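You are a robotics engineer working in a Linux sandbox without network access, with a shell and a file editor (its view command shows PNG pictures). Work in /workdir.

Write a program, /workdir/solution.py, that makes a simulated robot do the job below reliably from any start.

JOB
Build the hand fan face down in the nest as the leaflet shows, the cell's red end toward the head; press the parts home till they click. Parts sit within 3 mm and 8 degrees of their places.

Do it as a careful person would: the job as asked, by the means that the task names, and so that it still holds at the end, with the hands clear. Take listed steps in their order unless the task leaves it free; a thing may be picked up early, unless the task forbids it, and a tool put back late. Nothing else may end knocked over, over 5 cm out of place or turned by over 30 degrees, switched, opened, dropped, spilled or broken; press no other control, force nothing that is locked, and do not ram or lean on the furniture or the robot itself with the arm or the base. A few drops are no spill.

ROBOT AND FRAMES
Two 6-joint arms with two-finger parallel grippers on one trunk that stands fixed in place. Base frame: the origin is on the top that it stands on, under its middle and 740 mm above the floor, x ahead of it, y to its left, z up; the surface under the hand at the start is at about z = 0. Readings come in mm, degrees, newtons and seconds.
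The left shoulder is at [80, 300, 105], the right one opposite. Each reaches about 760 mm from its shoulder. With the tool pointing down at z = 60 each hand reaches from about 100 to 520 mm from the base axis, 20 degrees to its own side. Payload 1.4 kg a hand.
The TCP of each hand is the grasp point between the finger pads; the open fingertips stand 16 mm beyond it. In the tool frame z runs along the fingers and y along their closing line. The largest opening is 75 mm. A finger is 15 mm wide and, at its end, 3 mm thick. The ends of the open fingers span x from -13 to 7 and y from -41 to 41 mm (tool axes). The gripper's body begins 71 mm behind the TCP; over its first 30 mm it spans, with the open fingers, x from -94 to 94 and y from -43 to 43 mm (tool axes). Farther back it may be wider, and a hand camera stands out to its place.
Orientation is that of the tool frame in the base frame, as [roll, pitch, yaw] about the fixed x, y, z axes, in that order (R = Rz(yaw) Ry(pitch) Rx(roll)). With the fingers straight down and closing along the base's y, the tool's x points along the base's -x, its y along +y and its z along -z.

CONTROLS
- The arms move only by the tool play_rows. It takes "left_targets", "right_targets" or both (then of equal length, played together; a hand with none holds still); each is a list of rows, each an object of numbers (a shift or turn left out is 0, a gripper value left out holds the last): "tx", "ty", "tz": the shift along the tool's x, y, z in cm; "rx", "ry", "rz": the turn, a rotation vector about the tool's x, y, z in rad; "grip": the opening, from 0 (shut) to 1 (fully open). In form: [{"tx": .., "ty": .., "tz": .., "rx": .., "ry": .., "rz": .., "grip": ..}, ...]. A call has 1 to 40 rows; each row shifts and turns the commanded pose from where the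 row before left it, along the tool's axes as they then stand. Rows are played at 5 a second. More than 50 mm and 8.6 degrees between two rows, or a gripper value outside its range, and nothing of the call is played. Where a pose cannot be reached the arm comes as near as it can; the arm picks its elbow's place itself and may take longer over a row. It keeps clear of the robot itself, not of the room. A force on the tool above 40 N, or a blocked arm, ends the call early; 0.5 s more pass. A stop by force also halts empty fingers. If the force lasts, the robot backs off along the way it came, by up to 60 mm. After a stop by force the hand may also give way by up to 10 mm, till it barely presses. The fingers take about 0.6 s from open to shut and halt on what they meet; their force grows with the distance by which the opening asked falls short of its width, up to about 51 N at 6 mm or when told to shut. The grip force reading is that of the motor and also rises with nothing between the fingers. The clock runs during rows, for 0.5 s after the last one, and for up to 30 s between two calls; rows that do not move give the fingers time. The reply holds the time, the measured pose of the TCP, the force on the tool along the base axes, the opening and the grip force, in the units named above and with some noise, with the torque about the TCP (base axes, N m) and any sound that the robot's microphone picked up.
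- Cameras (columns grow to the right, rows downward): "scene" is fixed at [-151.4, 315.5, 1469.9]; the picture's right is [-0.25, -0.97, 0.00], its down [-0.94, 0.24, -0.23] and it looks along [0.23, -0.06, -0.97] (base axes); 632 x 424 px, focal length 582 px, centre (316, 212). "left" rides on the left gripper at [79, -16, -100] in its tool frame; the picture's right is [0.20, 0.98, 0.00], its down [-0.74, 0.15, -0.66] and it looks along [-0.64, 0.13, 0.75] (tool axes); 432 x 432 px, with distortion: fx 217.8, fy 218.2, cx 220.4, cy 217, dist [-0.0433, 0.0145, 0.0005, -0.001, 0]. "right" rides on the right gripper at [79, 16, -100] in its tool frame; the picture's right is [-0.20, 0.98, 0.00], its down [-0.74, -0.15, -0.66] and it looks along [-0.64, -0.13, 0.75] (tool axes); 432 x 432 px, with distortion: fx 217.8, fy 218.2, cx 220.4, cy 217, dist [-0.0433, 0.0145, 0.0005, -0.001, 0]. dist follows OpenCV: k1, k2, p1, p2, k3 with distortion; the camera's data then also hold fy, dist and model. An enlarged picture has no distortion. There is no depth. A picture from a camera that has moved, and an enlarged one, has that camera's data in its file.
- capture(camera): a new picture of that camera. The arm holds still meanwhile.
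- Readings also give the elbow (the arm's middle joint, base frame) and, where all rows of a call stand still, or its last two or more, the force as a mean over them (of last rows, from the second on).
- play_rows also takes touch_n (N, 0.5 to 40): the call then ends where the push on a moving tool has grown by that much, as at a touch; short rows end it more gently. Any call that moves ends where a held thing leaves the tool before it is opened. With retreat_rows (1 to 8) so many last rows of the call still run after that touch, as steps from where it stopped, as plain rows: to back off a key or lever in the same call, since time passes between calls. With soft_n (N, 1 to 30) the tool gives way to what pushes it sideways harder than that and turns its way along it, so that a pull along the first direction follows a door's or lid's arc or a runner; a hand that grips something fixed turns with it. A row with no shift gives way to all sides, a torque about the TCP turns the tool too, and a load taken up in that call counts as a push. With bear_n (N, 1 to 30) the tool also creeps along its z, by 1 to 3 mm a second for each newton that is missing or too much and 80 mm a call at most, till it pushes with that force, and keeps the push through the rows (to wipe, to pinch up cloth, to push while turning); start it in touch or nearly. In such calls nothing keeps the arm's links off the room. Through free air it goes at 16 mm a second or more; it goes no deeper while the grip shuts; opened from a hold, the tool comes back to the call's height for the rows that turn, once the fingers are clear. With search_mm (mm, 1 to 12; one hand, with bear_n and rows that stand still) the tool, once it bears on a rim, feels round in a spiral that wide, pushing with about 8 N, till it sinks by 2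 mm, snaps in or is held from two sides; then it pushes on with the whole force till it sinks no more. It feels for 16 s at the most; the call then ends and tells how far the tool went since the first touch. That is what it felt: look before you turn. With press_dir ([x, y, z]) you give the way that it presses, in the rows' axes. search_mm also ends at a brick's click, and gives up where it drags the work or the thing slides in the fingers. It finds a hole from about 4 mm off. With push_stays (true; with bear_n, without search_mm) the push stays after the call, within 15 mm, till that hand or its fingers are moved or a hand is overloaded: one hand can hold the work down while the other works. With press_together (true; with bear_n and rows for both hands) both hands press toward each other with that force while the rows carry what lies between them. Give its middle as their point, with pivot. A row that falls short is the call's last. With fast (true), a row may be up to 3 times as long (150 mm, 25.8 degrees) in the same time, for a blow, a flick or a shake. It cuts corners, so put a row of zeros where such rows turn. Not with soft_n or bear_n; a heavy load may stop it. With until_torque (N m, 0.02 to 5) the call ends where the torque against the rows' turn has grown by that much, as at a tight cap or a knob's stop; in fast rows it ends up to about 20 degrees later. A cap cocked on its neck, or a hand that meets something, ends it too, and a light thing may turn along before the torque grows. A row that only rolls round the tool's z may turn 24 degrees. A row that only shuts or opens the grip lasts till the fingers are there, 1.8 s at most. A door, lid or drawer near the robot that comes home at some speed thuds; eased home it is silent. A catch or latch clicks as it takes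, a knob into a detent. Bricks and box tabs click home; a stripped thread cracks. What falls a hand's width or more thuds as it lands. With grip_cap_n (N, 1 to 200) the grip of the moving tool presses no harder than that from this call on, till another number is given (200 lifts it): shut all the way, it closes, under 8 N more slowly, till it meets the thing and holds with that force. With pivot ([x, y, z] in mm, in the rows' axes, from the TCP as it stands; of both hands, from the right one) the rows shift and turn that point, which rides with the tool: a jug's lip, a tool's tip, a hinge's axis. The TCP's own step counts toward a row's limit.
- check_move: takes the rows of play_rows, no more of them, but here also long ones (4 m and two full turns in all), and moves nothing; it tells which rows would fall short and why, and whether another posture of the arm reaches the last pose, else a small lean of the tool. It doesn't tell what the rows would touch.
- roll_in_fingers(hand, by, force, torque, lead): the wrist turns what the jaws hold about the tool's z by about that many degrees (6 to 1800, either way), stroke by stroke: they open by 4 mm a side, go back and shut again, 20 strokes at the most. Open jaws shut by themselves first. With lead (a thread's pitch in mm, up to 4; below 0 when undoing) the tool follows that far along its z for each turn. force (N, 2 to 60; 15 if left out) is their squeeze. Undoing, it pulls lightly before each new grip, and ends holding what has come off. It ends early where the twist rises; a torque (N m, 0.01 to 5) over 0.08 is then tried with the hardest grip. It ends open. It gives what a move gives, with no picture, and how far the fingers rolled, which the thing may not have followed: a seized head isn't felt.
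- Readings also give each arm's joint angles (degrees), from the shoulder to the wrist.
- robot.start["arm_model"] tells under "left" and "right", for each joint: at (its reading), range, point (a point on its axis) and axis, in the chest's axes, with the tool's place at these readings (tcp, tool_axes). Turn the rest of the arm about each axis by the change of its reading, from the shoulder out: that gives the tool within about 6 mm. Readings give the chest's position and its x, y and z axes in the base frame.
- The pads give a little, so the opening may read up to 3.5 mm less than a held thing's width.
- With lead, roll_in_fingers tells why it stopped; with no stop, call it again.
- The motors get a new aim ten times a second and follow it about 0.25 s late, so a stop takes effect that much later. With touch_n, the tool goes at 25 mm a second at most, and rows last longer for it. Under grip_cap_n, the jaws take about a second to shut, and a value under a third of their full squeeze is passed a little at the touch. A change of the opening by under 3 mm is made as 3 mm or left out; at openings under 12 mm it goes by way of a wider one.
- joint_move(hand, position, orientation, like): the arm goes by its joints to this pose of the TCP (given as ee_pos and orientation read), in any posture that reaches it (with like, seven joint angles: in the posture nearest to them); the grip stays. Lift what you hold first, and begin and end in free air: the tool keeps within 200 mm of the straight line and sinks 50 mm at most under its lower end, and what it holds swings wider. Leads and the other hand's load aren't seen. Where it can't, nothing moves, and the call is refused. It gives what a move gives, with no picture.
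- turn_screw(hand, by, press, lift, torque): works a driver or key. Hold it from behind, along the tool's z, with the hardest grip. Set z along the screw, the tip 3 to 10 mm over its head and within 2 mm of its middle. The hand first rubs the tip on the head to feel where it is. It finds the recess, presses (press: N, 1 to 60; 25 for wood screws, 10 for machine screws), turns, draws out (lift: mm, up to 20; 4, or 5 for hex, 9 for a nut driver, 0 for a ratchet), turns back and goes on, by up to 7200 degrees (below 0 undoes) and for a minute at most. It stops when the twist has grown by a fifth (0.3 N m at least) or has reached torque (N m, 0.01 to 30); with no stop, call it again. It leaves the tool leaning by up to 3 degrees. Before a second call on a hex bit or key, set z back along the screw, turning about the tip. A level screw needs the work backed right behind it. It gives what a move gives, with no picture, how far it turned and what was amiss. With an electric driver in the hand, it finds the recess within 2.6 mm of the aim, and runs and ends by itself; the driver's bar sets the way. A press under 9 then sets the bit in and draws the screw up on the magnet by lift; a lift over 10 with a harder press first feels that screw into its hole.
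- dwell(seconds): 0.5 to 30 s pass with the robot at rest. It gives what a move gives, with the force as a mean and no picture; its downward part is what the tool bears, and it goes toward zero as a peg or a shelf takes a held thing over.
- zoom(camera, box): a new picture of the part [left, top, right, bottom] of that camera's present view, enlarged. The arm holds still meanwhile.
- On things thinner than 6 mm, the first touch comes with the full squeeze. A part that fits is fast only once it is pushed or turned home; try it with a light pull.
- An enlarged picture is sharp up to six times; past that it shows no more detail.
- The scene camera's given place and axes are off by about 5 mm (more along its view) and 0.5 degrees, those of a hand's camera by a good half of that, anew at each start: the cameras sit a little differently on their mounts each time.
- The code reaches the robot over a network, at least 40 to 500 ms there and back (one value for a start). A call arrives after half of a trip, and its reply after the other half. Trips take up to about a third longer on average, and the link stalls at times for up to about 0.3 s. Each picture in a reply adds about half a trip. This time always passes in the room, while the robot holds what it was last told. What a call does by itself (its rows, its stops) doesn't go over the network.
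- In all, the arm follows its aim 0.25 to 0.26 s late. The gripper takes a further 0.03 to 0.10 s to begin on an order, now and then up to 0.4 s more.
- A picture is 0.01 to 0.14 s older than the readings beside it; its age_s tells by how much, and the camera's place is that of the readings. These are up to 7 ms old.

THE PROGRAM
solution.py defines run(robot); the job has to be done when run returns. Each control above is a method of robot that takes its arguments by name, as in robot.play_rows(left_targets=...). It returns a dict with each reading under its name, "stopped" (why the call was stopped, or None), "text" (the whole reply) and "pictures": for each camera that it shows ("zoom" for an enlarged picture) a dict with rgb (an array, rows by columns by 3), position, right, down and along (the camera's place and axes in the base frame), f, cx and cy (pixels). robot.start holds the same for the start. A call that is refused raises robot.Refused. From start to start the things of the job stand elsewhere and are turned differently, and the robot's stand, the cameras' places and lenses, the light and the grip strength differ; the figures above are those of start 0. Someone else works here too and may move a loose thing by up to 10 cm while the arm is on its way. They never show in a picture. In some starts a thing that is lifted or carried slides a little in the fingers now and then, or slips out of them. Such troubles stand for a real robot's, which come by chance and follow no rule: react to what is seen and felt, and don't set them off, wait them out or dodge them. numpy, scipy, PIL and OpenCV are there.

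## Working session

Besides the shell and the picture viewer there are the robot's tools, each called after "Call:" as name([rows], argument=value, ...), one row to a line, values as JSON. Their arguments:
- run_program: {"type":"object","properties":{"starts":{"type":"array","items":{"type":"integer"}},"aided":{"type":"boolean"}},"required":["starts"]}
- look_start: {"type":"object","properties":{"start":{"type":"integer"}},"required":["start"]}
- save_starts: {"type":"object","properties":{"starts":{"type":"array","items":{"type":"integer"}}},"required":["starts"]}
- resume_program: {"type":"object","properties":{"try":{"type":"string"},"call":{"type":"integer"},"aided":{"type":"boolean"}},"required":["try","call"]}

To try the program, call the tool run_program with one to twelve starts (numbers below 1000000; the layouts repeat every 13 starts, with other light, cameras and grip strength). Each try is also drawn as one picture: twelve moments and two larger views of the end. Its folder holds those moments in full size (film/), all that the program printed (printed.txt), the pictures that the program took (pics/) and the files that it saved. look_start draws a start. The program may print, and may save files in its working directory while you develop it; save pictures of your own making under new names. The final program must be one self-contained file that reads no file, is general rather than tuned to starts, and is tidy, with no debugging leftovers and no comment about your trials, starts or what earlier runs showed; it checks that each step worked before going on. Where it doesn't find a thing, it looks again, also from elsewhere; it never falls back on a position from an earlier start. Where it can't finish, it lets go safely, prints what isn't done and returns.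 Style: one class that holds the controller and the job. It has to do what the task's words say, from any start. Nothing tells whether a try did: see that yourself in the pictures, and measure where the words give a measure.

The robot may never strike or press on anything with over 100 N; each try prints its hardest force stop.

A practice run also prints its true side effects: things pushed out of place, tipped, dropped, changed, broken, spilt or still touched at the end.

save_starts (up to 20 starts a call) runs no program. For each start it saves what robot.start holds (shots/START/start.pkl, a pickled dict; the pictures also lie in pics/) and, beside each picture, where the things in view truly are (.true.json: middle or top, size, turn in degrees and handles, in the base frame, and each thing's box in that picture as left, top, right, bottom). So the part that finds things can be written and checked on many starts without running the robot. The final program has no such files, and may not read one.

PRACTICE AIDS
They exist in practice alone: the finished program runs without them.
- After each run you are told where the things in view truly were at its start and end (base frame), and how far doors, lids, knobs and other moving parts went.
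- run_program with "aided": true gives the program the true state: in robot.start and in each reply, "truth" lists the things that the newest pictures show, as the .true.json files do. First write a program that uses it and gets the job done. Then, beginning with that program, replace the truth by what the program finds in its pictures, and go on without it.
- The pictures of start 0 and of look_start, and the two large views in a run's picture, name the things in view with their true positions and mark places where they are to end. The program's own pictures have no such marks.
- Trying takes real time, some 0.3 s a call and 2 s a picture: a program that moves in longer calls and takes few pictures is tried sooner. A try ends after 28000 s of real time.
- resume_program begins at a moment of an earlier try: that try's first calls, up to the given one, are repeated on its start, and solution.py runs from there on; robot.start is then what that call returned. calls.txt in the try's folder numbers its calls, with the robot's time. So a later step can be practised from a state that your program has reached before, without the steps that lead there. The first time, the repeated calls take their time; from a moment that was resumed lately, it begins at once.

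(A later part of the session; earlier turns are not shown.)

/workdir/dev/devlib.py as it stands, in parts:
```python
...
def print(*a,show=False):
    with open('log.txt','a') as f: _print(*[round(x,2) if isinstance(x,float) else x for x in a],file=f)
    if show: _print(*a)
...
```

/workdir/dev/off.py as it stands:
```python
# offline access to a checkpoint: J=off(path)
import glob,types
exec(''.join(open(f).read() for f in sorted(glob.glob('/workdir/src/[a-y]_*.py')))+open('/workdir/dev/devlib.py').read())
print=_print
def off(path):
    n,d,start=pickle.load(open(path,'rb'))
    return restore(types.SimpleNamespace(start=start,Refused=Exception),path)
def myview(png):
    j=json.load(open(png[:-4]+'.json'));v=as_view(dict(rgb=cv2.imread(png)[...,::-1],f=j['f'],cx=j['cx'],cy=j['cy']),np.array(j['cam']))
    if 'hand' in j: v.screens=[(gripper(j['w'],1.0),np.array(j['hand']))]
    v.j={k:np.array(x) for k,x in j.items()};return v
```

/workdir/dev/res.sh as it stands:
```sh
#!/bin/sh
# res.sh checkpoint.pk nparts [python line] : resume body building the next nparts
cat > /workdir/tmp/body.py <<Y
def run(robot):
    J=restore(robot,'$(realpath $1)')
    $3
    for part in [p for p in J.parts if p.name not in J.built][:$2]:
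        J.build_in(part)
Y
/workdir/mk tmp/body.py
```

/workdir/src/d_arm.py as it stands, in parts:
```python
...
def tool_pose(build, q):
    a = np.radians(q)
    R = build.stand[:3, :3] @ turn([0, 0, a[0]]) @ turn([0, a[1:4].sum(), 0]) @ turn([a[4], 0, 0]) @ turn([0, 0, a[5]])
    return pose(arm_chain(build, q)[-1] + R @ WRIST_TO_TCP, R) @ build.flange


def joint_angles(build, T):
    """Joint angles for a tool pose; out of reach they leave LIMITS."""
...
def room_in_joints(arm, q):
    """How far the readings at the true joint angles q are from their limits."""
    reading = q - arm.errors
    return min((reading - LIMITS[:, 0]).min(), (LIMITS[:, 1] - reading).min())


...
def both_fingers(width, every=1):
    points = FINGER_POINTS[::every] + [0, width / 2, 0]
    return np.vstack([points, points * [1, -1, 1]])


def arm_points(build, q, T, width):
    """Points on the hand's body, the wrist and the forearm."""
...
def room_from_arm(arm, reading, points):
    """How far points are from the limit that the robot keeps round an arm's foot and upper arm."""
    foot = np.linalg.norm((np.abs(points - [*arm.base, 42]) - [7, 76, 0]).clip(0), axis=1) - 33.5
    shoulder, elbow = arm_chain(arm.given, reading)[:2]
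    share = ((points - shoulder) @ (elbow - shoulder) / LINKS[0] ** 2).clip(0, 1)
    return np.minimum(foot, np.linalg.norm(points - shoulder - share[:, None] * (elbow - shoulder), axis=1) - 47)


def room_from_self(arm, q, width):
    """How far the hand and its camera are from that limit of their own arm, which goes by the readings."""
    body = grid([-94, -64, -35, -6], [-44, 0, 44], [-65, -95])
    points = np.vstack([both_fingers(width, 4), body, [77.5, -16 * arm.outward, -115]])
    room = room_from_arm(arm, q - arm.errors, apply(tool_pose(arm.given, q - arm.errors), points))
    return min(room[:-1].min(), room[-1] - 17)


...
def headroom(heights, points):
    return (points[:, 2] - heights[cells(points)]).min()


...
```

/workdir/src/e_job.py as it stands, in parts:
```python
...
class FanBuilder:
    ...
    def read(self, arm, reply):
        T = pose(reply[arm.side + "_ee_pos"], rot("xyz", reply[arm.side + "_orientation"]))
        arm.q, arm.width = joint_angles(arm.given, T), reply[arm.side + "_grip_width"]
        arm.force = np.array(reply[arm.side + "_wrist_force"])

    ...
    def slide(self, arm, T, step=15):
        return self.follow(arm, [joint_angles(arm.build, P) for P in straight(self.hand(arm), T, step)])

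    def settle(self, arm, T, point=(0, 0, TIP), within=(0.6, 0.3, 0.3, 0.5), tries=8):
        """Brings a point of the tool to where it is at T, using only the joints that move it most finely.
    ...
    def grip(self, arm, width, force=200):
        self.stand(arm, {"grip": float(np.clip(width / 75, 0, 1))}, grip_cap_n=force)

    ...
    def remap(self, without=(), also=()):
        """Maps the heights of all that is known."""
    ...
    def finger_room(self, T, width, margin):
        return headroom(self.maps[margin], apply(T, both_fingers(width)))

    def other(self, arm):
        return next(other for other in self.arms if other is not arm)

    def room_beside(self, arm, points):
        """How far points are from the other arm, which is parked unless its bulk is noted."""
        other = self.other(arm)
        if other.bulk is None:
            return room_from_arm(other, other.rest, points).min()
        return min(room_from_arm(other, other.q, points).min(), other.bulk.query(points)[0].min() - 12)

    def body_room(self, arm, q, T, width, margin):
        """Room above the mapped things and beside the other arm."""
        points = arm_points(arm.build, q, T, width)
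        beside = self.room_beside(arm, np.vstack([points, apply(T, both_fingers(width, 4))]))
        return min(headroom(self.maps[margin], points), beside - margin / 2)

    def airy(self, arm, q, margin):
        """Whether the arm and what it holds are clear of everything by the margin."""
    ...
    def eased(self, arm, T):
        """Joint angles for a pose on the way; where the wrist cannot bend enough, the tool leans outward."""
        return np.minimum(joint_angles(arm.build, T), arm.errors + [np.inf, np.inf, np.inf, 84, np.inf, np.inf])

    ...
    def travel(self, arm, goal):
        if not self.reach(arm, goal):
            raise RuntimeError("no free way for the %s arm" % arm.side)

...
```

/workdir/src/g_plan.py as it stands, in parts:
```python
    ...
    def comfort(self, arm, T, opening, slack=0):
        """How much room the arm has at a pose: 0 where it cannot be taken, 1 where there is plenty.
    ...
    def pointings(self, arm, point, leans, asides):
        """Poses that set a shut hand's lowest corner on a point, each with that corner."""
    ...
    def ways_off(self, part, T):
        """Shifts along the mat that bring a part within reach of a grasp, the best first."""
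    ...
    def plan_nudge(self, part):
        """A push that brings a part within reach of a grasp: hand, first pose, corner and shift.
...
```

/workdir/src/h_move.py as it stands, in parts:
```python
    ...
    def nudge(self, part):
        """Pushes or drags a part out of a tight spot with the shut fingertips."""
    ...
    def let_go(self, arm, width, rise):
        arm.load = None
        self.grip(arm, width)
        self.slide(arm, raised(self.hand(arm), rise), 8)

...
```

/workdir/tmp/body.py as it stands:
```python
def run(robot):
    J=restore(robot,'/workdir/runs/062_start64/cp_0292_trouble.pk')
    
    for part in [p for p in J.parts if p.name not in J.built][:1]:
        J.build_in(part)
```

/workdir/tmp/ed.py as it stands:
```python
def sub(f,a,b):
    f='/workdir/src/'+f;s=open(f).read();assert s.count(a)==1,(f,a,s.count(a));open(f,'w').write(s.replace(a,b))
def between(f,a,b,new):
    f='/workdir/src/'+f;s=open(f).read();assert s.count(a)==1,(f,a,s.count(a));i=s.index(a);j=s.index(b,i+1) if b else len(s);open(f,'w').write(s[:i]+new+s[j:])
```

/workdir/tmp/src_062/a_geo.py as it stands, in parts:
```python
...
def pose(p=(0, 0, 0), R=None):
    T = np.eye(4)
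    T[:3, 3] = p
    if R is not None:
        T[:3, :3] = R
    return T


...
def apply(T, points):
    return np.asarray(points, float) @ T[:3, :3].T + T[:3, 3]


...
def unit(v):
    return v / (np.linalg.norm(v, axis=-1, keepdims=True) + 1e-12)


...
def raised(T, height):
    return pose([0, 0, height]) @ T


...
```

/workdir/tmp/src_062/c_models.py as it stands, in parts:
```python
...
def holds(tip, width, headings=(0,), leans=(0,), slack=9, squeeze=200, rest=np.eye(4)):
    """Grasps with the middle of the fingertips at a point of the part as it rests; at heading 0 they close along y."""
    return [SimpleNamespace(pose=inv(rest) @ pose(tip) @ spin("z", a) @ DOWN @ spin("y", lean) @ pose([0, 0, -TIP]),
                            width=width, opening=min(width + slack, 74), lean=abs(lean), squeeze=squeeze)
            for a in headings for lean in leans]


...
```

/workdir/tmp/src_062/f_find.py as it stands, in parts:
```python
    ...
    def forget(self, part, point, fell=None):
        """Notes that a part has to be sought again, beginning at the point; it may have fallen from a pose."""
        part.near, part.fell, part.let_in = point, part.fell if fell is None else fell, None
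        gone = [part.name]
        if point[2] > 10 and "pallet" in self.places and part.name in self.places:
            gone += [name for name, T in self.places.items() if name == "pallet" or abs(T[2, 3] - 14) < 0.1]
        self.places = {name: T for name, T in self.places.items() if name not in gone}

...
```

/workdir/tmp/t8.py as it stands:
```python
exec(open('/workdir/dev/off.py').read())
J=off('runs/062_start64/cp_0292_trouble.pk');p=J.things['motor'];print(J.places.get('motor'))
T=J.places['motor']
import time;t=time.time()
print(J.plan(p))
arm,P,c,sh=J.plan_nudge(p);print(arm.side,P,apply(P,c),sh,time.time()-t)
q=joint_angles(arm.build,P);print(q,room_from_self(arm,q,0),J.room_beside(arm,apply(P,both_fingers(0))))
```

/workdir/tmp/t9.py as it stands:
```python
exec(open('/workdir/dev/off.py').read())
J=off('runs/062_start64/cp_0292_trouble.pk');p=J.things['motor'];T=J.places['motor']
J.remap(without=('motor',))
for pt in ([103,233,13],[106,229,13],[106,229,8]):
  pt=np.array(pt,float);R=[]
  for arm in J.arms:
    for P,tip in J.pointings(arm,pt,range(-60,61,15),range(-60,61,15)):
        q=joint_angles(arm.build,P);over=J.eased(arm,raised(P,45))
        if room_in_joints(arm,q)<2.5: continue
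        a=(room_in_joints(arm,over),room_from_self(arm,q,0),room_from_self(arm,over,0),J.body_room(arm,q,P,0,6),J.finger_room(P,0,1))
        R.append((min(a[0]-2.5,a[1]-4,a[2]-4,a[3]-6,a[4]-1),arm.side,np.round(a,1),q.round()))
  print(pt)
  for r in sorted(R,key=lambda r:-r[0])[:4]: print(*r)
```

```bash
cd /workdir && python3 - <<'E'
exec(open('tmp/ed.py').read())
between('e_job.py','''        """Room above the mapped things and beside the other arm."""''','''    def airy(''','''        """Room above the mapped things and beside the other arm, to which the robot's own limit goes by the readings."""
        points, both = arm_points(arm.build, q, T, width), both_fingers(width, 4)
        beside = self.room_beside(arm, np.vstack([points, apply(T, both)]))
        if beside < 35:
            as_read = apply(tool_pose(arm.given, q - arm.errors), both)
            beside = min(beside, room_from_arm(self.other(arm), self.other(arm).q, as_read).min())
        return min(headroom(self.maps[margin], points), beside - margin / 2)

''')
E
python3 tmp/t9.py;python3 tmp/t8.py
```

```text
[103. 233.  13.]
0.4229124673228952 left [ 4.   4.4  8.  23.3 12.5] [-16.  -6. 144.  76.  32.  82.]
-0.4019217157089585 left [ 4.   5.   3.6 19.1 12.2] [-23.   5. 139.  75.  29.  69.]
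-1.0267367105345073 left [ 4.   3.9  8.4  5.  11.1] [ -1.  15. 141.  78.  36.  84.]
-1.5847296935055084 left [ 4.   2.4  3.3 27.1 12.3] [ -4.  -6. 146.  74.  35.  71.]
[106. 229.  13.]
1.5 left [ 4.   5.8 19.   8.7 12.2] [-57.  11. 132.  82. -14. -90.]
1.5 left [ 4.   7.4  5.8 11.2 12.2] [-24.   6. 138.  75.  30.  68.]
1.5 left [ 4.   7.   9.1 23.3 12.5] [-17.  -5. 143.  75.  33.  80.]
1.0790425402813 left [ 7.8  5.1  5.6 45.  12.9] [-30. -21. 146.  70.  27.  61.]
[106. 229.   8.]
0.0030528649994110424 left [ 4.   9.3  4.  18.3  7.5] [-17.  -5. 144.  74.  33.  80.]
-0.5969508982615253 left [ 9.1  4.9  3.4 40.   7.9] [-30. -21. 147.  69.  27.  61.]
-0.6967309115093059 left [4.  7.1 3.3 6.3 6.6] [-41.   4. 137.  75.  21.  75.]
-2.0817989844967286 left [ 4.1 10.1  1.9  6.2  7.2] [-24.   6. 139.  74.  30.  68.]
[[  0.76   0.     0.65  93.8 ]
 [  0.65   0.    -0.76 241.38]
 [ -0.     1.    -0.     7.6 ]
 [  0.     0.     0.     1.  ]]
None
left [[ -0.18   0.79  -0.59 113.18]
 [  0.92  -0.09  -0.39 234.5 ]
 [ -0.35  -0.61  -0.71  26.69]
 [  0.     0.     0.     1.  ]] [102.55 234.31  13.08] [ 36.77 -30.85   0.  ] 8.31624150276184
[-15.19  -6.16 144.24  76.09  31.97  81.89] 3.1910627571509593 378.1848099677155
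```

```bash
cd /workdir && python3 - <<'E'
exec(open('tmp/ed.py').read())
sub('e_job.py','self.other(arm).q, as_read','self.other(arm).rest, as_read')
E
dev/res.sh runs/062_start64/cp_0292_trouble.pk 1
```

```text
built
```

Call:
resume_program(try="062_start64", call=292)

```text
start 64: the program ran to its end; ended at 1171 s after 360 calls; force stops 0; side effects: none; picture: runs/069_start64/film.png
truly, at the start (base frame, mm): front housing middle [267.0, 520.0, 13.0], turned -61.0 degrees; round grille middle [187.0, 65.0, 6.0], turned -134.0 degrees; copper heat sink middle [430.0, 269.0, 5.0], turned -170.0 degrees; small motor middle [89.0, 179.0, 8.0], turned 52.0 degrees; small rotor middle [164.0, 248.0, 8.0], turned -164.0 degrees; bare frame middle [318.0, 348.0, 9.0], turned 164.0 degrees; driver board middle [191.0, 376.0, 19.0], turned -71.0 degrees; banded cell middle [281.0, 75.0, 9.0], turned 115.0 degrees; cell clamp middle [397.0, 204.0, 6.0], turned 77.0 degrees; wire loop middle [206.0, 328.0, 16.0], turned -71.0 degrees; open back shell middle [391.0, 53.0, 17.0], turned 7.0 degrees; trim ring middle [286.0, -179.0, 5.0], turned 127.0 degrees; hand fan leaflet middle [581.0, 179.0, 133.0], turned -83.0 degrees; carton of trim rings middle [599.0, -345.0, 55.0], turned -88.0 degrees; carton of rotors middle [593.0, -155.0, 85.0], turned -89.0 degrees; parts pallet middle [191.0, 376.0, 8.0], turned -71.0 degrees
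truly, at the end (base frame, mm): front housing middle [334.0, 175.0, 23.0], turned -90.0 degrees; round grille middle [187.0, 65.0, 6.0], turned -134.0 degrees; copper heat sink middle [334.0, 175.0, 24.0], turned 90.0 degrees; small motor middle [109.0, 234.0, 8.0], turned -149.0 degrees; small rotor middle [164.0, 248.0, 8.0], turned -164.0 degrees; bare frame middle [318.0, 348.0, 9.0], turned 164.0 degrees; driver board middle [191.0, 376.0, 19.0], turned -71.0 degrees; banded cell middle [281.0, 75.0, 9.0], turned 115.0 degrees; cell clamp middle [397.0, 204.0, 6.0], turned 77.0 degrees; wire loop middle [206.0, 328.0, 16.0], turned -71.0 degrees; open back shell middle [391.0, 53.0, 17.0], turned 7.0 degrees; trim ring middle [286.0, -179.0, 5.0], turned 127.0 degrees; parts pallet middle [191.0, 376.0, 8.0], turned -71.0 degrees; carton of rotors middle [593.0, -155.0, 85.0], turned -89.0 degrees; carton of trim rings middle [599.0, -345.0, 55.0], turned -88.0 degrees
```

```bash
cd /workdir && grep -v -E "settle|doubt|blob" runs/069_start64/log.txt | cut -c1-220 | head -70
```

```text
plan nudge left nudge 1 [[-0.18, 0.79, -0.59, 113.18], [0.92, -0.09, -0.39, 234.5], [-0.35, -0.61, -0.71, 26.69]] [ 36.77 -30.85   0.  ]
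  #296  left hand out of reach, approached as far as the arm can: row 1 (row 1: the arm would meet the robot's body; short by 8.0 mm and 1.0 degrees)
    motor 0.62 1.00 0.81 z0.5
found motor [ 93.41 242.69   7.6 ] 39 2.02
plan nudge left nudge 1 [[-0.53, 0.69, -0.49, 113.68], [0.81, 0.23, -0.54, 237.96], [-0.26, -0.68, -0.68, 25.88]] [ 45.11 -16.42   0.  ]
  #321  left hand out of reach, approached as far as the arm can: row 3 (row 3: the arm would meet the robot's body; short by 5.0 mm and 0.0 degrees)
  #322  left hand out of reach, approached as far as the arm can: row 1 (row 1: the arm would meet the robot's body; short by 7.0 mm and 1.0 degrees)
  #326  left hand out of reach, approached as far as the arm can: row 2 (row 2: the arm would meet the robot's body; short by 1.0 mm and 4.0 degrees)
    motor 0.61 1.00 0.76 z0.4
found motor [ 97.92 247.29   7.6 ] 32 2.0
plan nudge left nudge 1 [[-0.2, 0.82, -0.53, 114.2], [0.98, 0.16, -0.12, 241.53], [-0.02, -0.55, -0.84, 26.48]] [ 36.77 -30.85   0.  ]
    motor 0.67 1.00 0.89 z-0.0
found motor [ 97.63 246.85   7.6 ] 32 2.11
plan nudge left nudge 1 [[0.23, 0.72, -0.66, 115.12], [0.96, -0.26, 0.06, 236.56], [-0.12, -0.65, -0.75, 25.09]] [ 36.77 -30.85   0.  ]
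  #355  left hand out of reach, approached as far as the arm can: row 1 (row 1: the arm would meet the robot's body; short by 6.0 mm and 2.0 degrees)
    motor 0.63 1.00 0.91 z-0.2
found motor [ 96.77 245.84   7.6 ] 32 2.08
plan nudge left nudge 1 [[-0.71, -0.5, -0.49, 112.52], [-0.67, 0.71, 0.24, 233.33], [0.22, 0.5, -0.84, 26.51]] [ 36.77 -30.85   0.  ]
Stopped: DEV LIMIT
```

```bash
cd /workdir && python3 - <<'E'
exec(open('tmp/ed.py').read())
between('g_plan.py','    def plan_nudge(self, part):',None,'''    def plan_nudge(self, part):
        """A push that brings a part within reach of a grasp: hand, first pose, corner and shift.

        The fingertips start low and well behind the part or, where there is no room for that, closer and higher."""
        T, shut, angles = self.places[part.name], both_fingers(0), range(-60, 61, 15)
        V, middle, maps = apply(T, part.shape.V), apply(T, part.middle), self.maps
        self.remap(without=(part.name,))
        shifts = self.ways_off(part, T)[:12]
        for gap, height, margin in ((12, 2, 3), (5, middle[2], 1), (1, 1.4 * middle[2], 0)):
            for shift in shifts:
                point = np.append((middle + unit(shift) * (((V - middle) @ unit(shift)).min() - gap))[:2], height)
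                options = [(-P[2, 2] * min(self.comfort(arm, pose(s * shift) @ P, 0, 2) for s in (0, 0.5, 1)), arm, P, tip)
                           for arm in self.arms for P, tip in self.pointings(arm, point, angles, angles)
                           if headroom(maps[margin], apply(P, shut)) > 0 and self.comfort(arm, P, 0, 2)]
                ease, arm, P, corner = max(options, key=lambda o: o[0], default=[0] * 4)
                if ease:
                    self.remap()
                    return arm, P, corner, 1.2 * shift
        raise RuntimeError("no grasp reaches the " + part.name)
''')
E
python3 tmp/t8.py;  (python3 dev/moved.py 0 1 > tmp/o1.txt &  python3 dev/moved.py 0 2 > tmp/o2.txt; wait); cat tmp/o1.txt tmp/o2.txt | grep -v z2
```

```text
[[  0.76   0.     0.65  93.8 ]
 [  0.65   0.    -0.76 241.38]
 [ -0.     1.    -0.     7.6 ]
 [  0.     0.     0.     1.  ]]
None
left [[ -0.85  -0.47  -0.26 113.18]
 [ -0.5    0.53   0.68 242.59]
 [ -0.18   0.71  -0.68  19.72]
 [  0.     0.     0.     1.  ]] [103.58 250.29   7.6 ] [-15.63 -88.63   0.  ] 3.7340686321258545
[-48.99   8.39 137.15  79.6  -14.32 -89.85] 4.20237752429459 380.22317646795335
64 rotor at [110. 251.] rel [ 50. -49.] r69 9s FAIL 10
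66 heat sink at [  33. -198.] rel [-27. 102.] r105 6s nudge z4 right [69. 58.  0.] lean 52
16 without grasp of 16 nudged 15
70 cell clamp at [  4. 221.] rel [-57. -79.] r97 5s nudge z6 left [-37.  31.   0.] lean 52
71 cell at [ 39. 201.] rel [-21. -99.] r101 13s FAIL 18
14 without grasp of 14 nudged 13
```

```bash
cd /workdir && dev/res.sh runs/062_start64/cp_0292_trouble.pk 1
```

```text
built
```

Call:
resume_program(try="062_start64", call=292)

```text
start 64: the program crashed; ended at 538 s after 24 calls; force stops 0; side effects: none; picture: runs/070_start64/film.png
truly, at the start (base frame, mm): front housing middle [267.0, 520.0, 13.0], turned -61.0 degrees; round grille middle [187.0, 65.0, 6.0], turned -134.0 degrees; copper heat sink middle [430.0, 269.0, 5.0], turned -170.0 degrees; small motor middle [89.0, 179.0, 8.0], turned 52.0 degrees; small rotor middle [164.0, 248.0, 8.0], turned -164.0 degrees; bare frame middle [318.0, 348.0, 9.0], turned 164.0 degrees; driver board middle [191.0, 376.0, 19.0], turned -71.0 degrees; banded cell middle [281.0, 75.0, 9.0], turned 115.0 degrees; cell clamp middle [397.0, 204.0, 6.0], turned 77.0 degrees; wire loop middle [206.0, 328.0, 16.0], turned -71.0 degrees; open back shell middle [391.0, 53.0, 17.0], turned 7.0 degrees; trim ring middle [286.0, -179.0, 5.0], turned 127.0 degrees; hand fan leaflet middle [581.0, 179.0, 133.0], turned -83.0 degrees; carton of trim rings middle [599.0, -345.0, 55.0], turned -88.0 degrees; carton of rotors middle [593.0, -155.0, 85.0], turned -89.0 degrees; parts pallet middle [191.0, 376.0, 8.0], turned -71.0 degrees
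truly, at the end (base frame, mm): front housing middle [334.0, 175.0, 23.0], turned -90.0 degrees; round grille middle [187.0, 65.0, 6.0], turned -134.0 degrees; small motor middle [101.0, 235.0, 8.0], turned -139.0 degrees; small rotor middle [164.0, 248.0, 8.0], turned -164.0 degrees; bare frame middle [318.0, 348.0, 9.0], turned 164.0 degrees; driver board middle [191.0, 376.0, 19.0], turned -71.0 degrees; banded cell middle [281.0, 75.0, 9.0], turned 115.0 degrees; cell clamp middle [397.0, 204.0, 6.0], turned 77.0 degrees; wire loop middle [206.0, 328.0, 16.0], turned -71.0 degrees; open back shell middle [391.0, 53.0, 17.0], turned 7.0 degrees; trim ring middle [286.0, -179.0, 5.0], turned 127.0 degrees; parts pallet middle [191.0, 376.0, 8.0], turned -71.0 degrees
Traceback (most recent call last):
  File "solution.py", line 2211, in run
    J.build_in(part)
    ~~~~~~~~~~^^^^^^
  File "solution.py", line 2112, in build_in
    raise RuntimeError(trouble)
RuntimeError: the left arm was stopped on its way
```

```bash
cd /workdir && grep -v -E "settle|doubt|blob" runs/070_start64/log.txt | cut -c1-200 | head -50
```

```text
plan nudge left nudge 1 [[-0.85, -0.47, -0.26, 113.18], [-0.5, 0.53, 0.68, 242.59], [-0.18, 0.71, -0.68, 19.72]] [-15.63 -88.63   0.  ]
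  #294  left hand out of reach, approached as far as the arm can: row 12 (row 12: the arm would meet the robot's body; short by 6.0 mm and 1.0 degrees)
  #295  left hand out of reach, approached as far as the arm can: row 3 (row 3: joint 4 at its end (1 is at the shoulder); short by 4.0 mm and 0.0 degrees)
TROUBLE the left arm was stopped on its way
== checkpoint 295 trouble t 12 cpu 5
plan nudge left nudge 1 [[-0.85, -0.47, -0.26, 113.18], [-0.5, 0.53, 0.68, 242.59], [-0.18, 0.71, -0.68, 19.72]] [-15.63 -88.63   0.  ]
  #297  left hand out of reach, approached as far as the arm can: row 3 (row 3: the arm would meet the robot's body; short by 5.0 mm and 1.0 degrees)
TROUBLE the left arm was stopped on its way
== checkpoint 298 trouble t 22 cpu 8
plan nudge left nudge 1 [[-0.85, -0.47, -0.26, 113.18], [-0.5, 0.53, 0.68, 242.59], [-0.18, 0.71, -0.68, 19.72]] [-15.63 -88.63   0.  ]
  #300  left hand out of reach, approached as far as the arm can: row 3 (row 3: the arm would meet the robot's body; short by 7.0 mm and 1.0 degrees)
TROUBLE the left arm was stopped on its way
== checkpoint 301 trouble t 33 cpu 12
plan nudge left nudge 1 [[-0.85, -0.47, -0.26, 113.18], [-0.5, 0.53, 0.68, 242.59], [-0.18, 0.71, -0.68, 19.72]] [-15.63 -88.63   0.  ]
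  #303  left hand out of reach, approached as far as the arm can: row 3 (row 3: the arm would meet the robot's body; short by 8.0 mm and 2.0 degrees)
TROUBLE the left arm was stopped on its way
== checkpoint 304 trouble t 42 cpu 16
plan nudge left nudge 1 [[-0.85, -0.47, -0.26, 113.18], [-0.5, 0.53, 0.68, 242.59], [-0.18, 0.71, -0.68, 19.72]] [-15.63 -88.63   0.  ]
  #306  left hand out of reach, approached as far as the arm can: row 3 (row 3: the arm would meet the robot's body; short by 7.0 mm and 2.0 degrees)
TROUBLE the left arm was stopped on its way
== checkpoint 307 trouble t 52 cpu 20
plan nudge left nudge 1 [[-0.85, -0.47, -0.26, 113.18], [-0.5, 0.53, 0.68, 242.59], [-0.18, 0.71, -0.68, 19.72]] [-15.63 -88.63   0.  ]
  #309  left hand out of reach, approached as far as the arm can: row 3 (row 3: the arm would meet the robot's body; short by 7.0 mm and 2.0 degrees)
TROUBLE the left arm was stopped on its way
== checkpoint 310 trouble t 60 cpu 23
plan nudge left nudge 1 [[-0.85, -0.47, -0.26, 113.18], [-0.5, 0.53, 0.68, 242.59], [-0.18, 0.71, -0.68, 19.72]] [-15.63 -88.63   0.  ]
  #312  left hand out of reach, approached as far as the arm can: row 3 (row 3: the arm would meet the robot's body; short by 10.0 mm and 2.0 degrees)
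TROUBLE the left arm was stopped on its way
== checkpoint 313 trouble t 68 cpu 27
plan nudge left nudge 1 [[-0.85, -0.47, -0.26, 113.18], [-0.5, 0.53, 0.68, 242.59], [-0.18, 0.71, -0.68, 19.72]] [-15.63 -88.63   0.  ]
  #315  left hand out of reach, approached as far as the arm can: row 3 (row 3: the arm would meet the robot's body; short by 6.0 mm and 2.0 degrees)
TROUBLE the left arm was stopped on its way
== checkpoint 316 trouble t 77 cpu 31
```

```bash
cd /workdir && python3 - <<'E'
exec(open('tmp/ed.py').read())
between('g_plan.py','    def plan_nudge(self, part):',None,'''    def plan_nudge(self, part):
        """A push that brings a part within reach of a grasp: hand, first pose, corner and shift.

        The fingertips start low and well behind the part or, where there is no room for that, closer and higher."""
        T, shut, angles = self.places[part.name], both_fingers(0), range(-60, 61, 15)
        V, middle, maps = apply(T, part.shape.V), apply(T, part.middle), self.maps
        self.remap(without=(part.name,))
        shifts, best = self.ways_off(part, T)[:12], [0]
        for gap, height, margin in ((12, 2, 3), (5, middle[2], 1), (1, 1.4 * middle[2], 0)):
            for shift in shifts:
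                point = np.append((middle + unit(shift) * (((V - middle) @ unit(shift)).min() - gap))[:2], height)
                options = [(-P[2, 2] * min(self.comfort(arm, pose(share * shift) @ P, 0, 2) for share in (0, 0.5, 1)),
                            arm, P, corner, 1.2 * shift)
                           for arm in self.arms for P, corner in self.pointings(arm, point, angles, angles)
                           if headroom(maps[margin], apply(P, shut)) > 0 and self.comfort(arm, P, 0, 2)]
                best = max([best, *options], key=lambda option: option[0])
                if best[0] > 0.25:
                    break
            if best[0] > 0.25:
                break
        self.remap()
        if not best[0]:
            raise RuntimeError("no grasp reaches the " + part.name)
        return best[1:]
''')
E
python3 tmp/t8.py; dev/res.sh runs/062_start64/cp_0292_trouble.pk 1
```

```text
[[  0.76   0.     0.65  93.8 ]
 [  0.65   0.    -0.76 241.38]
 [ -0.     1.    -0.     7.6 ]
 [  0.     0.     0.     1.  ]]
None
left [[ -0.85  -0.47  -0.26 113.18]
 [ -0.5    0.53   0.68 242.59]
 [ -0.18   0.71  -0.68  19.72]
 [  0.     0.     0.     1.  ]] [103.58 250.29   7.6 ] [-15.63 -88.63   0.  ] 5.418883800506592
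[-48.99   8.39 137.15  79.6  -14.32 -89.85] 4.20237752429459 380.22317646795335
built
```

Call:
resume_program(try="062_start64", call=292)

```text
start 64: the program crashed; ended at 550 s after 24 calls; force stops 0; side effects: none; picture: runs/071_start64/film.png
truly, at the start (base frame, mm): front housing middle [267.0, 520.0, 13.0], turned -61.0 degrees; round grille middle [187.0, 65.0, 6.0], turned -134.0 degrees; copper heat sink middle [430.0, 269.0, 5.0], turned -170.0 degrees; small motor middle [89.0, 179.0, 8.0], turned 52.0 degrees; small rotor middle [164.0, 248.0, 8.0], turned -164.0 degrees; bare frame middle [318.0, 348.0, 9.0], turned 164.0 degrees; driver board middle [191.0, 376.0, 19.0], turned -71.0 degrees; banded cell middle [281.0, 75.0, 9.0], turned 115.0 degrees; cell clamp middle [397.0, 204.0, 6.0], turned 77.0 degrees; wire loop middle [206.0, 328.0, 16.0], turned -71.0 degrees; open back shell middle [391.0, 53.0, 17.0], turned 7.0 degrees; trim ring middle [286.0, -179.0, 5.0], turned 127.0 degrees; hand fan leaflet middle [581.0, 179.0, 133.0], turned -83.0 degrees; carton of trim rings middle [599.0, -345.0, 55.0], turned -88.0 degrees; carton of rotors middle [593.0, -155.0, 85.0], turned -89.0 degrees; parts pallet middle [191.0, 376.0, 8.0], turned -71.0 degrees
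truly, at the end (base frame, mm): front housing middle [334.0, 175.0, 23.0], turned -90.0 degrees; round grille middle [187.0, 65.0, 6.0], turned -134.0 degrees; small motor middle [101.0, 235.0, 8.0], turned -139.0 degrees; small rotor middle [164.0, 248.0, 8.0], turned -164.0 degrees; bare frame middle [318.0, 348.0, 9.0], turned 164.0 degrees; driver board middle [191.0, 376.0, 19.0], turned -71.0 degrees; banded cell middle [281.0, 75.0, 9.0], turned 115.0 degrees; cell clamp middle [397.0, 204.0, 6.0], turned 77.0 degrees; wire loop middle [206.0, 328.0, 16.0], turned -71.0 degrees; open back shell middle [391.0, 53.0, 17.0], turned 7.0 degrees; trim ring middle [286.0, -179.0, 5.0], turned 127.0 degrees; parts pallet middle [191.0, 376.0, 8.0], turned -71.0 degrees
Traceback (most recent call last):
  File "solution.py", line 2216, in run
    J.build_in(part)
    ~~~~~~~~~~^^^^^^
  File "solution.py", line 2117, in build_in
    raise RuntimeError(trouble)
RuntimeError: the left arm was stopped on its way
```

```bash
cd /workdir && grep -v -E "settle|doubt|blob" runs/071_start64/log.txt | cut -c1-200 | head -40
```

```text
plan nudge left nudge 1 [[-0.85, -0.47, -0.26, 113.18], [-0.5, 0.53, 0.68, 242.59], [-0.18, 0.71, -0.68, 19.72]] [-15.63 -88.63   0.  ]
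  #294  left hand out of reach, approached as far as the arm can: row 12 (row 12: the arm would meet the robot's body; short by 6.0 mm and 1.0 degrees)
  #295  left hand out of reach, approached as far as the arm can: row 3 (row 3: joint 4 at its end (1 is at the shoulder); short by 4.0 mm and 0.0 degrees)
TROUBLE the left arm was stopped on its way
== checkpoint 295 trouble t 12 cpu 6
plan nudge left nudge 1 [[-0.85, -0.47, -0.26, 113.18], [-0.5, 0.53, 0.68, 242.59], [-0.18, 0.71, -0.68, 19.72]] [-15.63 -88.63   0.  ]
  #297  left hand out of reach, approached as far as the arm can: row 3 (row 3: the arm would meet the robot's body; short by 6.0 mm and 2.0 degrees)
TROUBLE the left arm was stopped on its way
== checkpoint 298 trouble t 24 cpu 11
plan nudge left nudge 1 [[-0.85, -0.47, -0.26, 113.18], [-0.5, 0.53, 0.68, 242.59], [-0.18, 0.71, -0.68, 19.72]] [-15.63 -88.63   0.  ]
  #300  left hand out of reach, approached as far as the arm can: row 3 (row 3: the arm would meet the robot's body; short by 7.0 mm and 1.0 degrees)
TROUBLE the left arm was stopped on its way
== checkpoint 301 trouble t 36 cpu 17
plan nudge left nudge 1 [[-0.85, -0.47, -0.26, 113.18], [-0.5, 0.53, 0.68, 242.59], [-0.18, 0.71, -0.68, 19.72]] [-15.63 -88.63   0.  ]
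  #303  left hand out of reach, approached as far as the arm can: row 3 (row 3: the arm would meet the robot's body; short by 7.0 mm and 2.0 degrees)
TROUBLE the left arm was stopped on its way
== checkpoint 304 trouble t 50 cpu 22
plan nudge left nudge 1 [[-0.85, -0.47, -0.26, 113.18], [-0.5, 0.53, 0.68, 242.59], [-0.18, 0.71, -0.68, 19.72]] [-15.63 -88.63   0.  ]
  #306  left hand out of reach, approached as far as the arm can: row 3 (row 3: the arm would meet the robot's body; short by 8.0 mm and 2.0 degrees)
TROUBLE the left arm was stopped on its way
== checkpoint 307 trouble t 62 cpu 27
plan nudge left nudge 1 [[-0.85, -0.47, -0.26, 113.18], [-0.5, 0.53, 0.68, 242.59], [-0.18, 0.71, -0.68, 19.72]] [-15.63 -88.63   0.  ]
  #309  left hand out of reach, approached as far as the arm can: row 3 (row 3: the arm would meet the robot's body; short by 7.0 mm and 2.0 degrees)
TROUBLE the left arm was stopped on its way
== checkpoint 310 trouble t 73 cpu 32
plan nudge left nudge 1 [[-0.85, -0.47, -0.26, 113.18], [-0.5, 0.53, 0.68, 242.59], [-0.18, 0.71, -0.68, 19.72]] [-15.63 -88.63   0.  ]
  #312  left hand out of reach, approached as far as the arm can: row 3 (row 3: the arm would meet the robot's body; short by 9.0 mm and 2.0 degrees)
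TROUBLE the left arm was stopped on its way
== checkpoint 313 trouble t 86 cpu 37
plan nudge left nudge 1 [[-0.85, -0.47, -0.26, 113.18], [-0.5, 0.53, 0.68, 242.59], [-0.18, 0.71, -0.68, 19.72]] [-15.63 -88.63   0.  ]
  #315  left hand out of reach, approached as far as the arm can: row 3 (row 3: the arm would meet the robot's body; short by 7.0 mm and 2.0 degrees)
TROUBLE the left arm was stopped on its way
== checkpoint 316 trouble t 99 cpu 42
```

```bash
cd /workdir && python3 - <<'E'
exec(open('tmp/ed.py').read())
between('h_move.py','    def nudge(self, part):','    def let_go(','''    def nudge(self, part):
        """Pushes a part out of a tight spot with the shut fingertips, which come and go along their length."""
        arm, start, corner, shift = self.plan_nudge(part)
        print("plan nudge", arm.side, "nudge", 1, start[:3].round(2).tolist(), shift) #D
        T = self.places[part.name]
        self.failed.append(start)
        self.grip(arm, 0)
        back = pose([0, 0, (apply(T, part.shape.V)[:, 2].max() - apply(start, corner)[2] + 17) / start[2, 2]])
        near = start @ pose([0, 0, -4])
        self.travel(arm, start @ back)
        self.forget(part, apply(T, part.middle) + 0.8 * shift)
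        self.slide(arm, near, 6)
        self.settle(arm, near, corner, within=(0.7, 1.5, 1.5, 4), tries=3)
        self.slide(arm, start, 3)
        self.slide(arm, pose(shift) @ start, 4)
        self.slide(arm, pose(0.9 * shift) @ start @ back, 8)
        self.remap()

''')
E
dev/res.sh runs/062_start64/cp_0292_trouble.pk 1
```

```text
built
```

Call:
resume_program(try="062_start64", call=292)

```text
start 64: the program crashed; ended at 657 s after 75 calls; force stops 0; side effects: none; picture: runs/072_start64/film.png
truly, at the start (base frame, mm): front housing middle [267.0, 520.0, 13.0], turned -61.0 degrees; round grille middle [187.0, 65.0, 6.0], turned -134.0 degrees; copper heat sink middle [430.0, 269.0, 5.0], turned -170.0 degrees; small motor middle [89.0, 179.0, 8.0], turned 52.0 degrees; small rotor middle [164.0, 248.0, 8.0], turned -164.0 degrees; bare frame middle [318.0, 348.0, 9.0], turned 164.0 degrees; driver board middle [191.0, 376.0, 19.0], turned -71.0 degrees; banded cell middle [281.0, 75.0, 9.0], turned 115.0 degrees; cell clamp middle [397.0, 204.0, 6.0], turned 77.0 degrees; wire loop middle [206.0, 328.0, 16.0], turned -71.0 degrees; open back shell middle [391.0, 53.0, 17.0], turned 7.0 degrees; trim ring middle [286.0, -179.0, 5.0], turned 127.0 degrees; hand fan leaflet middle [581.0, 179.0, 133.0], turned -83.0 degrees; carton of trim rings middle [599.0, -345.0, 55.0], turned -88.0 degrees; carton of rotors middle [593.0, -155.0, 85.0], turned -89.0 degrees; parts pallet middle [191.0, 376.0, 8.0], turned -71.0 degrees
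truly, at the end (base frame, mm): front housing middle [334.0, 175.0, 23.0], turned -90.0 degrees; round grille middle [187.0, 65.0, 6.0], turned -134.0 degrees; copper heat sink middle [334.0, 175.0, 24.0], turned 90.0 degrees; small motor middle [92.0, 224.0, 8.0], turned -156.0 degrees; small rotor middle [164.0, 248.0, 8.0], turned -164.0 degrees; bare frame middle [318.0, 348.0, 9.0], turned 164.0 degrees; driver board middle [191.0, 376.0, 19.0], turned -71.0 degrees; banded cell middle [281.0, 75.0, 9.0], turned 115.0 degrees; cell clamp middle [397.0, 204.0, 6.0], turned 77.0 degrees; wire loop middle [206.0, 328.0, 16.0], turned -71.0 degrees; open back shell middle [391.0, 53.0, 17.0], turned 7.0 degrees; trim ring middle [286.0, -179.0, 5.0], turned 127.0 degrees; parts pallet middle [191.0, 376.0, 8.0], turned -71.0 degrees
Traceback (most recent call last):
  File "solution.py", line 2216, in run
    J.build_in(part)
    ~~~~~~~~~~^^^^^^
  File "solution.py", line 2117, in build_in
    raise RuntimeError(trouble)
RuntimeError: no grasp reaches the motor
```

```bash
cd /workdir && grep -v -E "settle|doubt|blob" runs/072_start64/log.txt | cut -c1-200 | head -40
```

```text
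plan nudge left nudge 1 [[-0.85, -0.47, -0.26, 113.18], [-0.5, 0.53, 0.68, 242.59], [-0.18, 0.71, -0.68, 19.72]] [-15.63 -88.63   0.  ]
  #298  left hand out of reach, approached as far as the arm can: row 3 (row 3: joint 4 at its end (1 is at the shoulder); short by 5.0 mm and 0.0 degrees)
    motor 0.69 1.00 0.95 z-0.5
found motor [ 85.93 232.04   7.6 ] 24 2.17
TROUBLE no grasp reaches the motor
== checkpoint 367 trouble t 172 cpu 30
TROUBLE no grasp reaches the motor
== checkpoint 367 trouble t 176 cpu 33
TROUBLE no grasp reaches the motor
== checkpoint 367 trouble t 179 cpu 37
TROUBLE no grasp reaches the motor
== checkpoint 367 trouble t 183 cpu 40
TROUBLE no grasp reaches the motor
== checkpoint 367 trouble t 186 cpu 44
TROUBLE no grasp reaches the motor
== checkpoint 367 trouble t 189 cpu 47
TROUBLE no grasp reaches the motor
== checkpoint 367 trouble t 193 cpu 50
```

```bash
cd /workdir && cat > tmp/t10.py <<'E'
exec(open('/workdir/dev/off.py').read())
J=off('runs/062_start64/cp_0292_trouble.pk');p=J.things['motor'];T=J.places['motor'];side=p.rests[1]
J.remap(without=('motor',));R=[]
for y in (-3,-6,-10,-12):
 for h in (90,270,0,180):
  for lean in (0,15,-15,28,-28,35,-35,45,-45,55,-55):
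    g=holds((0,y if h%180 else -10.5,5.6+max(0,abs(lean)-35)/10),15 if h%180 else 21,[h],[lean],rest=side)[0];P=T@g.pose;w=g.width+4
    for arm in J.arms:
        q=joint_angles(arm.build,P);over=J.eased(arm,raised(P,45))
        if room_in_joints(arm,q)<2.5: continue
        a=(room_in_joints(arm,over),room_from_self(arm,q,w),room_from_self(arm,over,w),J.body_room(arm,q,P,w,6),J.finger_room(P,w,1))
        R.append((min(a[0]-2.5,a[1]-4,a[2]-4,a[3]-6,a[4]-1),arm.side,y,h,lean,np.round(a,1),q.round()))
for r in sorted(R,key=lambda r:-r[0])[:10]: print(*r)
E
python3 tmp/t10.py
```

```text
-16.075890630905533 left -12 270 28 [ 10.9  -7.8 -12.1   3.2  -4.2] [-54.   3. 138.  67.   3.  -4.]
-17.24221724269949 left -10 270 28 [ 10.8  -9.7 -13.2   3.2  -4.2] [-54.   2. 139.  67.   3.  -4.]
-17.685128462389375 left -10 270 35 [  9.2  -7.  -13.7  -9.9 -16.7] [-54.  11. 136.  69.   3.  -3.]
-17.68563072344744 left -12 270 35 [  9.1  -5.5 -12.5  -9.  -16.7] [-54.  11. 135.  69.   3.  -3.]
-19.522899373491207 left -6 270 28 [ 10.8 -13.5 -15.5   3.2 -11.3] [-54.   1. 140.  67.   3.  -4.]
-19.927378259658106 left -6 270 35 [  9.2 -10.3 -15.9  -9.9 -16.7] [-54.  10. 137.  69.   3.  -3.]
-20.356951411405962 left -3 0 45 [ 11.   -4.9 -16.4 -11.5 -13.1] [ 13.   9. 149.  65.  19. -20.]
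-20.356951411405962 left -6 0 45 [ 11.   -4.9 -16.4 -11.5 -13.1] [ 13.   9. 149.  65.  19. -20.]
-20.356951411405962 left -10 0 45 [ 11.   -4.9 -16.4 -11.5 -13.1] [ 13.   9. 149.  65.  19. -20.]
-20.356951411405962 left -12 0 45 [ 11.   -4.9 -16.4 -11.5 -13.1] [ 13.   9. 149.  65.  19. -20.]
```

```bash
cd /workdir && for d in runs/062_start* runs/055_start*; do echo "$d"; awk '/^plan wire loop/{f=1} /built wire loop/{f=0} f' $d/log.txt | grep -E "placed|push |relaxed|snap|steady|visual" | sed -E 's/ +/ /g' | cut -c1-110 | awk '{printf "%s |", $0} END{print ""}' | sed -E 's/relaxed (\[[^]]*\]) \[[^]]*\]/\n rel \1/g; s/(push [0-9]+) \[[^]]*\] \[[^]]*\]/\1/g; s/steady[^|]*\|/S/g; s/(placed \[[^]]*\])[^|]*/\1/g; s/visual gap[^|]*\|//g; s/#[0-9]+ heard: //g'; done | grep -v '^ *$' | cut -c1-330
```

```text
runs/062_start61
 rel [-0.83 -1. 2.96] | placed [-0.15 0.17 1.2 5.27 -0.01 -1.7 ]| S push 24 | placed [-0.05 0.06 1.19 5.39 -0.04 -1.21]| S push 29 | placed [-0.05 0.82 1.21 5.25 -0.02 -1.37]| S push 29 | placed [-0.05 0.97 1.21 5.56 -0.05 -1.15]|  
 rel [ 0.36 -1.26 3.17] | placed [ 0.2 0.87 1.21 5.27 -0.11 0.34]| S snap | push 19 |
runs/062_start62
 rel [ 0.66 -1.7 3.65] | placed [ 0.31 -0.02 1.19 5. -0.13 -0.03]| S snap | push 24 |
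runs/062_start63
 rel [ 0.14 -0.84 2.76] | placed [ 0.18 -0.01 1.19 5.1 -0.13 -0.51]| S snap | push 19 |
runs/062_start64
runs/062_start65
 rel [ 0.78 -1.28 3.53] | placed [ 0.01 -0.23 1.18 4.87 -0.04 -0.62]| S snap | push 19 |
runs/062_start66
 rel [-0.41 -1.39 2.79] | placed [ 0.34 -0.11 1.2 4.95 -0.16 -0.08]| S snap | push 19 |
runs/062_start67
 rel [ 0.03 -0.45 2.41] | placed [ 0.29 -0.09 1.19 5.04 -0.15 -0.06]| push 24 | placed [ 0.12 -0.1 1.19 4.92 -0.24 -1.25]| S snap | push 19 |
runs/062_start68
 rel [-0.6 -2.16 2.86] | placed [0.36 0.2 1.2 5.15 0.04 0.32]| S push 24 | placed [0.6 0.1 1.2 5.27 0.01 0.92]| S push 29 | placed [ 0.51 0.1 1.2 5.03 -0.02 1.11]| S push 29 | placed [ 0.42 0.21 1.2 5.22 -0. 1.08]|  
 rel [-0.44 -0.99 2.37] | placed [ 0.27 -0.02 1.19 4.86 0.08 0.39]| S snap | push 19 |
runs/062_start69
 rel [ 0.63 -0.08 2.74] | placed [ 1.28 0.08 1.18 4.79 -0.28 -0.2 ]| S snap | push 14 |
runs/062_start70
 rel [-0.06 -0.2 2.57] | placed [ 0.19 0.03 1.19 4.94 -0.14 0.13]| S push 24 | placed [ 0.15 0.08 1.19 5.14 -0.14 0.13]| S push 29 | placed [ 0.15 0.11 1.19 5.16 -0.19 0.4 ]| S push 29 | placed [ 0.03 0.02 1.19 4.93 -0.1 -0.14]|  
 rel [-0.36 -0.69 2.89] | placed [-0.29 -0.14 1.19 4.99 -0.15 -1.03]| S snap | push 19 |
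runs/062_start71
 rel [-0.44 -0.22 2.45] | placed [ 0.06 0.56 1.2 4.16 0.08 -0.12]| S snap | push 19 |
runs/062_start72
 rel [ 0.37 -0.84 2.34] | placed [ 0.21 -0.18 1.19 4.71 -0.22 -0.97]| S snap | push 19 |
runs/055_start49
  placed [-0.37 -0.33 1.19 4.03 0.02 -0.09]| S snap | push 19 |
runs/055_start50
  placed [-0.01 0.73 1.21 4.47 -0.28 -0.99]| S push 24 | placed [-0.05 -0.18 1.19 4.52 0.03 -0.18]| S snap | push 19 |
runs/055_start51
  placed [-0.55 -0.28 1.2 4.59 0.06 -0.84]| S snap | push 19 |
runs/055_start52
runs/055_start53
  placed [0.46 0.91 1.22 5.1 0.03 0.76]| S push 24 | placed [0.43 0.01 1.2 5.2 0.03 0.46]| S push 29 | placed [ 0.4 -0.06 1.2 4.94 -0.05 0.97]| S push 29 | placed [ 0.33 -0. 1.2 5.12 -0.04 0.81]|  placed [ 0.26 -0.24 1.19 5.04 -0.01 -0.09]| S push 24 | placed [ 0.11 -0.84 1.16 3.59 0.02 -0.38]| S snap | push 14 |
runs/055_start54
  placed [ 0.15 0.18 1.2 5.43 -0.13 -0.59]| push 24 | snap |
runs/055_start55
   placed [ 0.41 0.74 1.21 4.89 -0.07 0.37]| S push 24 | placed [ 0.54 0.31 1.21 4.73 -0.02 0.65]| S push 29 | snap |
runs/055_start56
  placed [-0.52 -0.02 1.2 4.69 0.11 -2.53]| S push 24 | placed [-0.25 0.06 1.2 4.94 0.02 -1.37]| S push 29 | placed [-0.22 0.07 1.2 4.78 0.01 -1.67]| S push 29 | placed [-0.07 0.09 1.2 4.97 -0.02 -1.25]|  placed [ 0.18 -0.24 1.19 4.3 -0.2 -1.04]| S snap | push 19 |
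runs/055_start57
  placed [-0.15 -0.18 1.19 4.37 0.14 -0.21]| S snap | push 19 |
runs/055_start58
  placed [ 0.13 -0.13 1.19 4.52 -0.05 -0.1 ]| S snap | push 19 |
runs/055_start59
  placed [ 0.25 0.9 1.21 4.91 -0.11 -0.62]| S snap | push 19 |
runs/055_start60
  placed [-0.06 0.16 1.2 5.01 -0.08 -1.25]| S push 24 | placed [ 0.05 0.24 1.2 5.21 -0.11 -1.07]| S push 29 | placed [-0.09 0.16 1.2 5.28 -0.14 -1.12]| S push 29 | placed [-0.13 0.15 1.2 4.98 -0.14 -0.94]|  placed [-0.39 0.27 1.21 4.75 -0.05 -1.99]| S push 24 | placed [-0.26 0.27 1.2 4.82 -0.04 -1.86]| S push 29 | placed [-0.38 
```

```bash
cd /workdir && cat tmp/t6.py
```

```text
exec(open('/workdir/dev/off.py').read())
def crop(png,z=4.4,S=14):
    v=myview(png);seat=v.j['seat']
    xs,ys=np.meshgrid(np.arange(-17,17,1/S),np.arange(21,8,-1/S))
    uv=project(v,apply(seat,np.stack([xs,ys,0*xs+z],-1).reshape(-1,3))).reshape(*xs.shape,2).astype(np.float32)
    im=cv2.remap(np.ascontiguousarray(v.rgb[...,::-1]),uv[...,0],uv[...,1],cv2.INTER_CUBIC)
    for y in (16.63,13.7): cv2.line(im,(200,int((21-y)*S)),(276,int((21-y)*S)),(0,0,255),1)
    cv2.putText(im,png.split('start')[1].replace('/my/',' ')[:14],(150,16),0,.55,(0,255,255),2);return im
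rows=[]
for a in sys.argv[1:]:
    fs=sorted(glob.glob('runs/%s/my/*wire_loop.png'%a));low=[f for f in fs if 'lowered' in f]
    for l in low:
        pl=[f for f in fs if 'placed' in f and f>l][:2]
        nxt=[f for f in low if f>l]
        ims=[crop(l)]+[crop(p) for p in pl if not nxt or p<nxt[0]]
        rows.append(np.hstack(ims+[ims[0]*0]*(3-len(ims))))
cv2.imwrite('tmp/m.png',np.vstack(rows))
```

```bash
cd /workdir && python3 tmp/t6.py 062_start68 062_start70 062_start62 062_start65 062_start66 && python3 -c "
import cv2;im=cv2.imread('tmp/m.png');print(im.shape)"
```

```text
(1274, 1428, 3)
```

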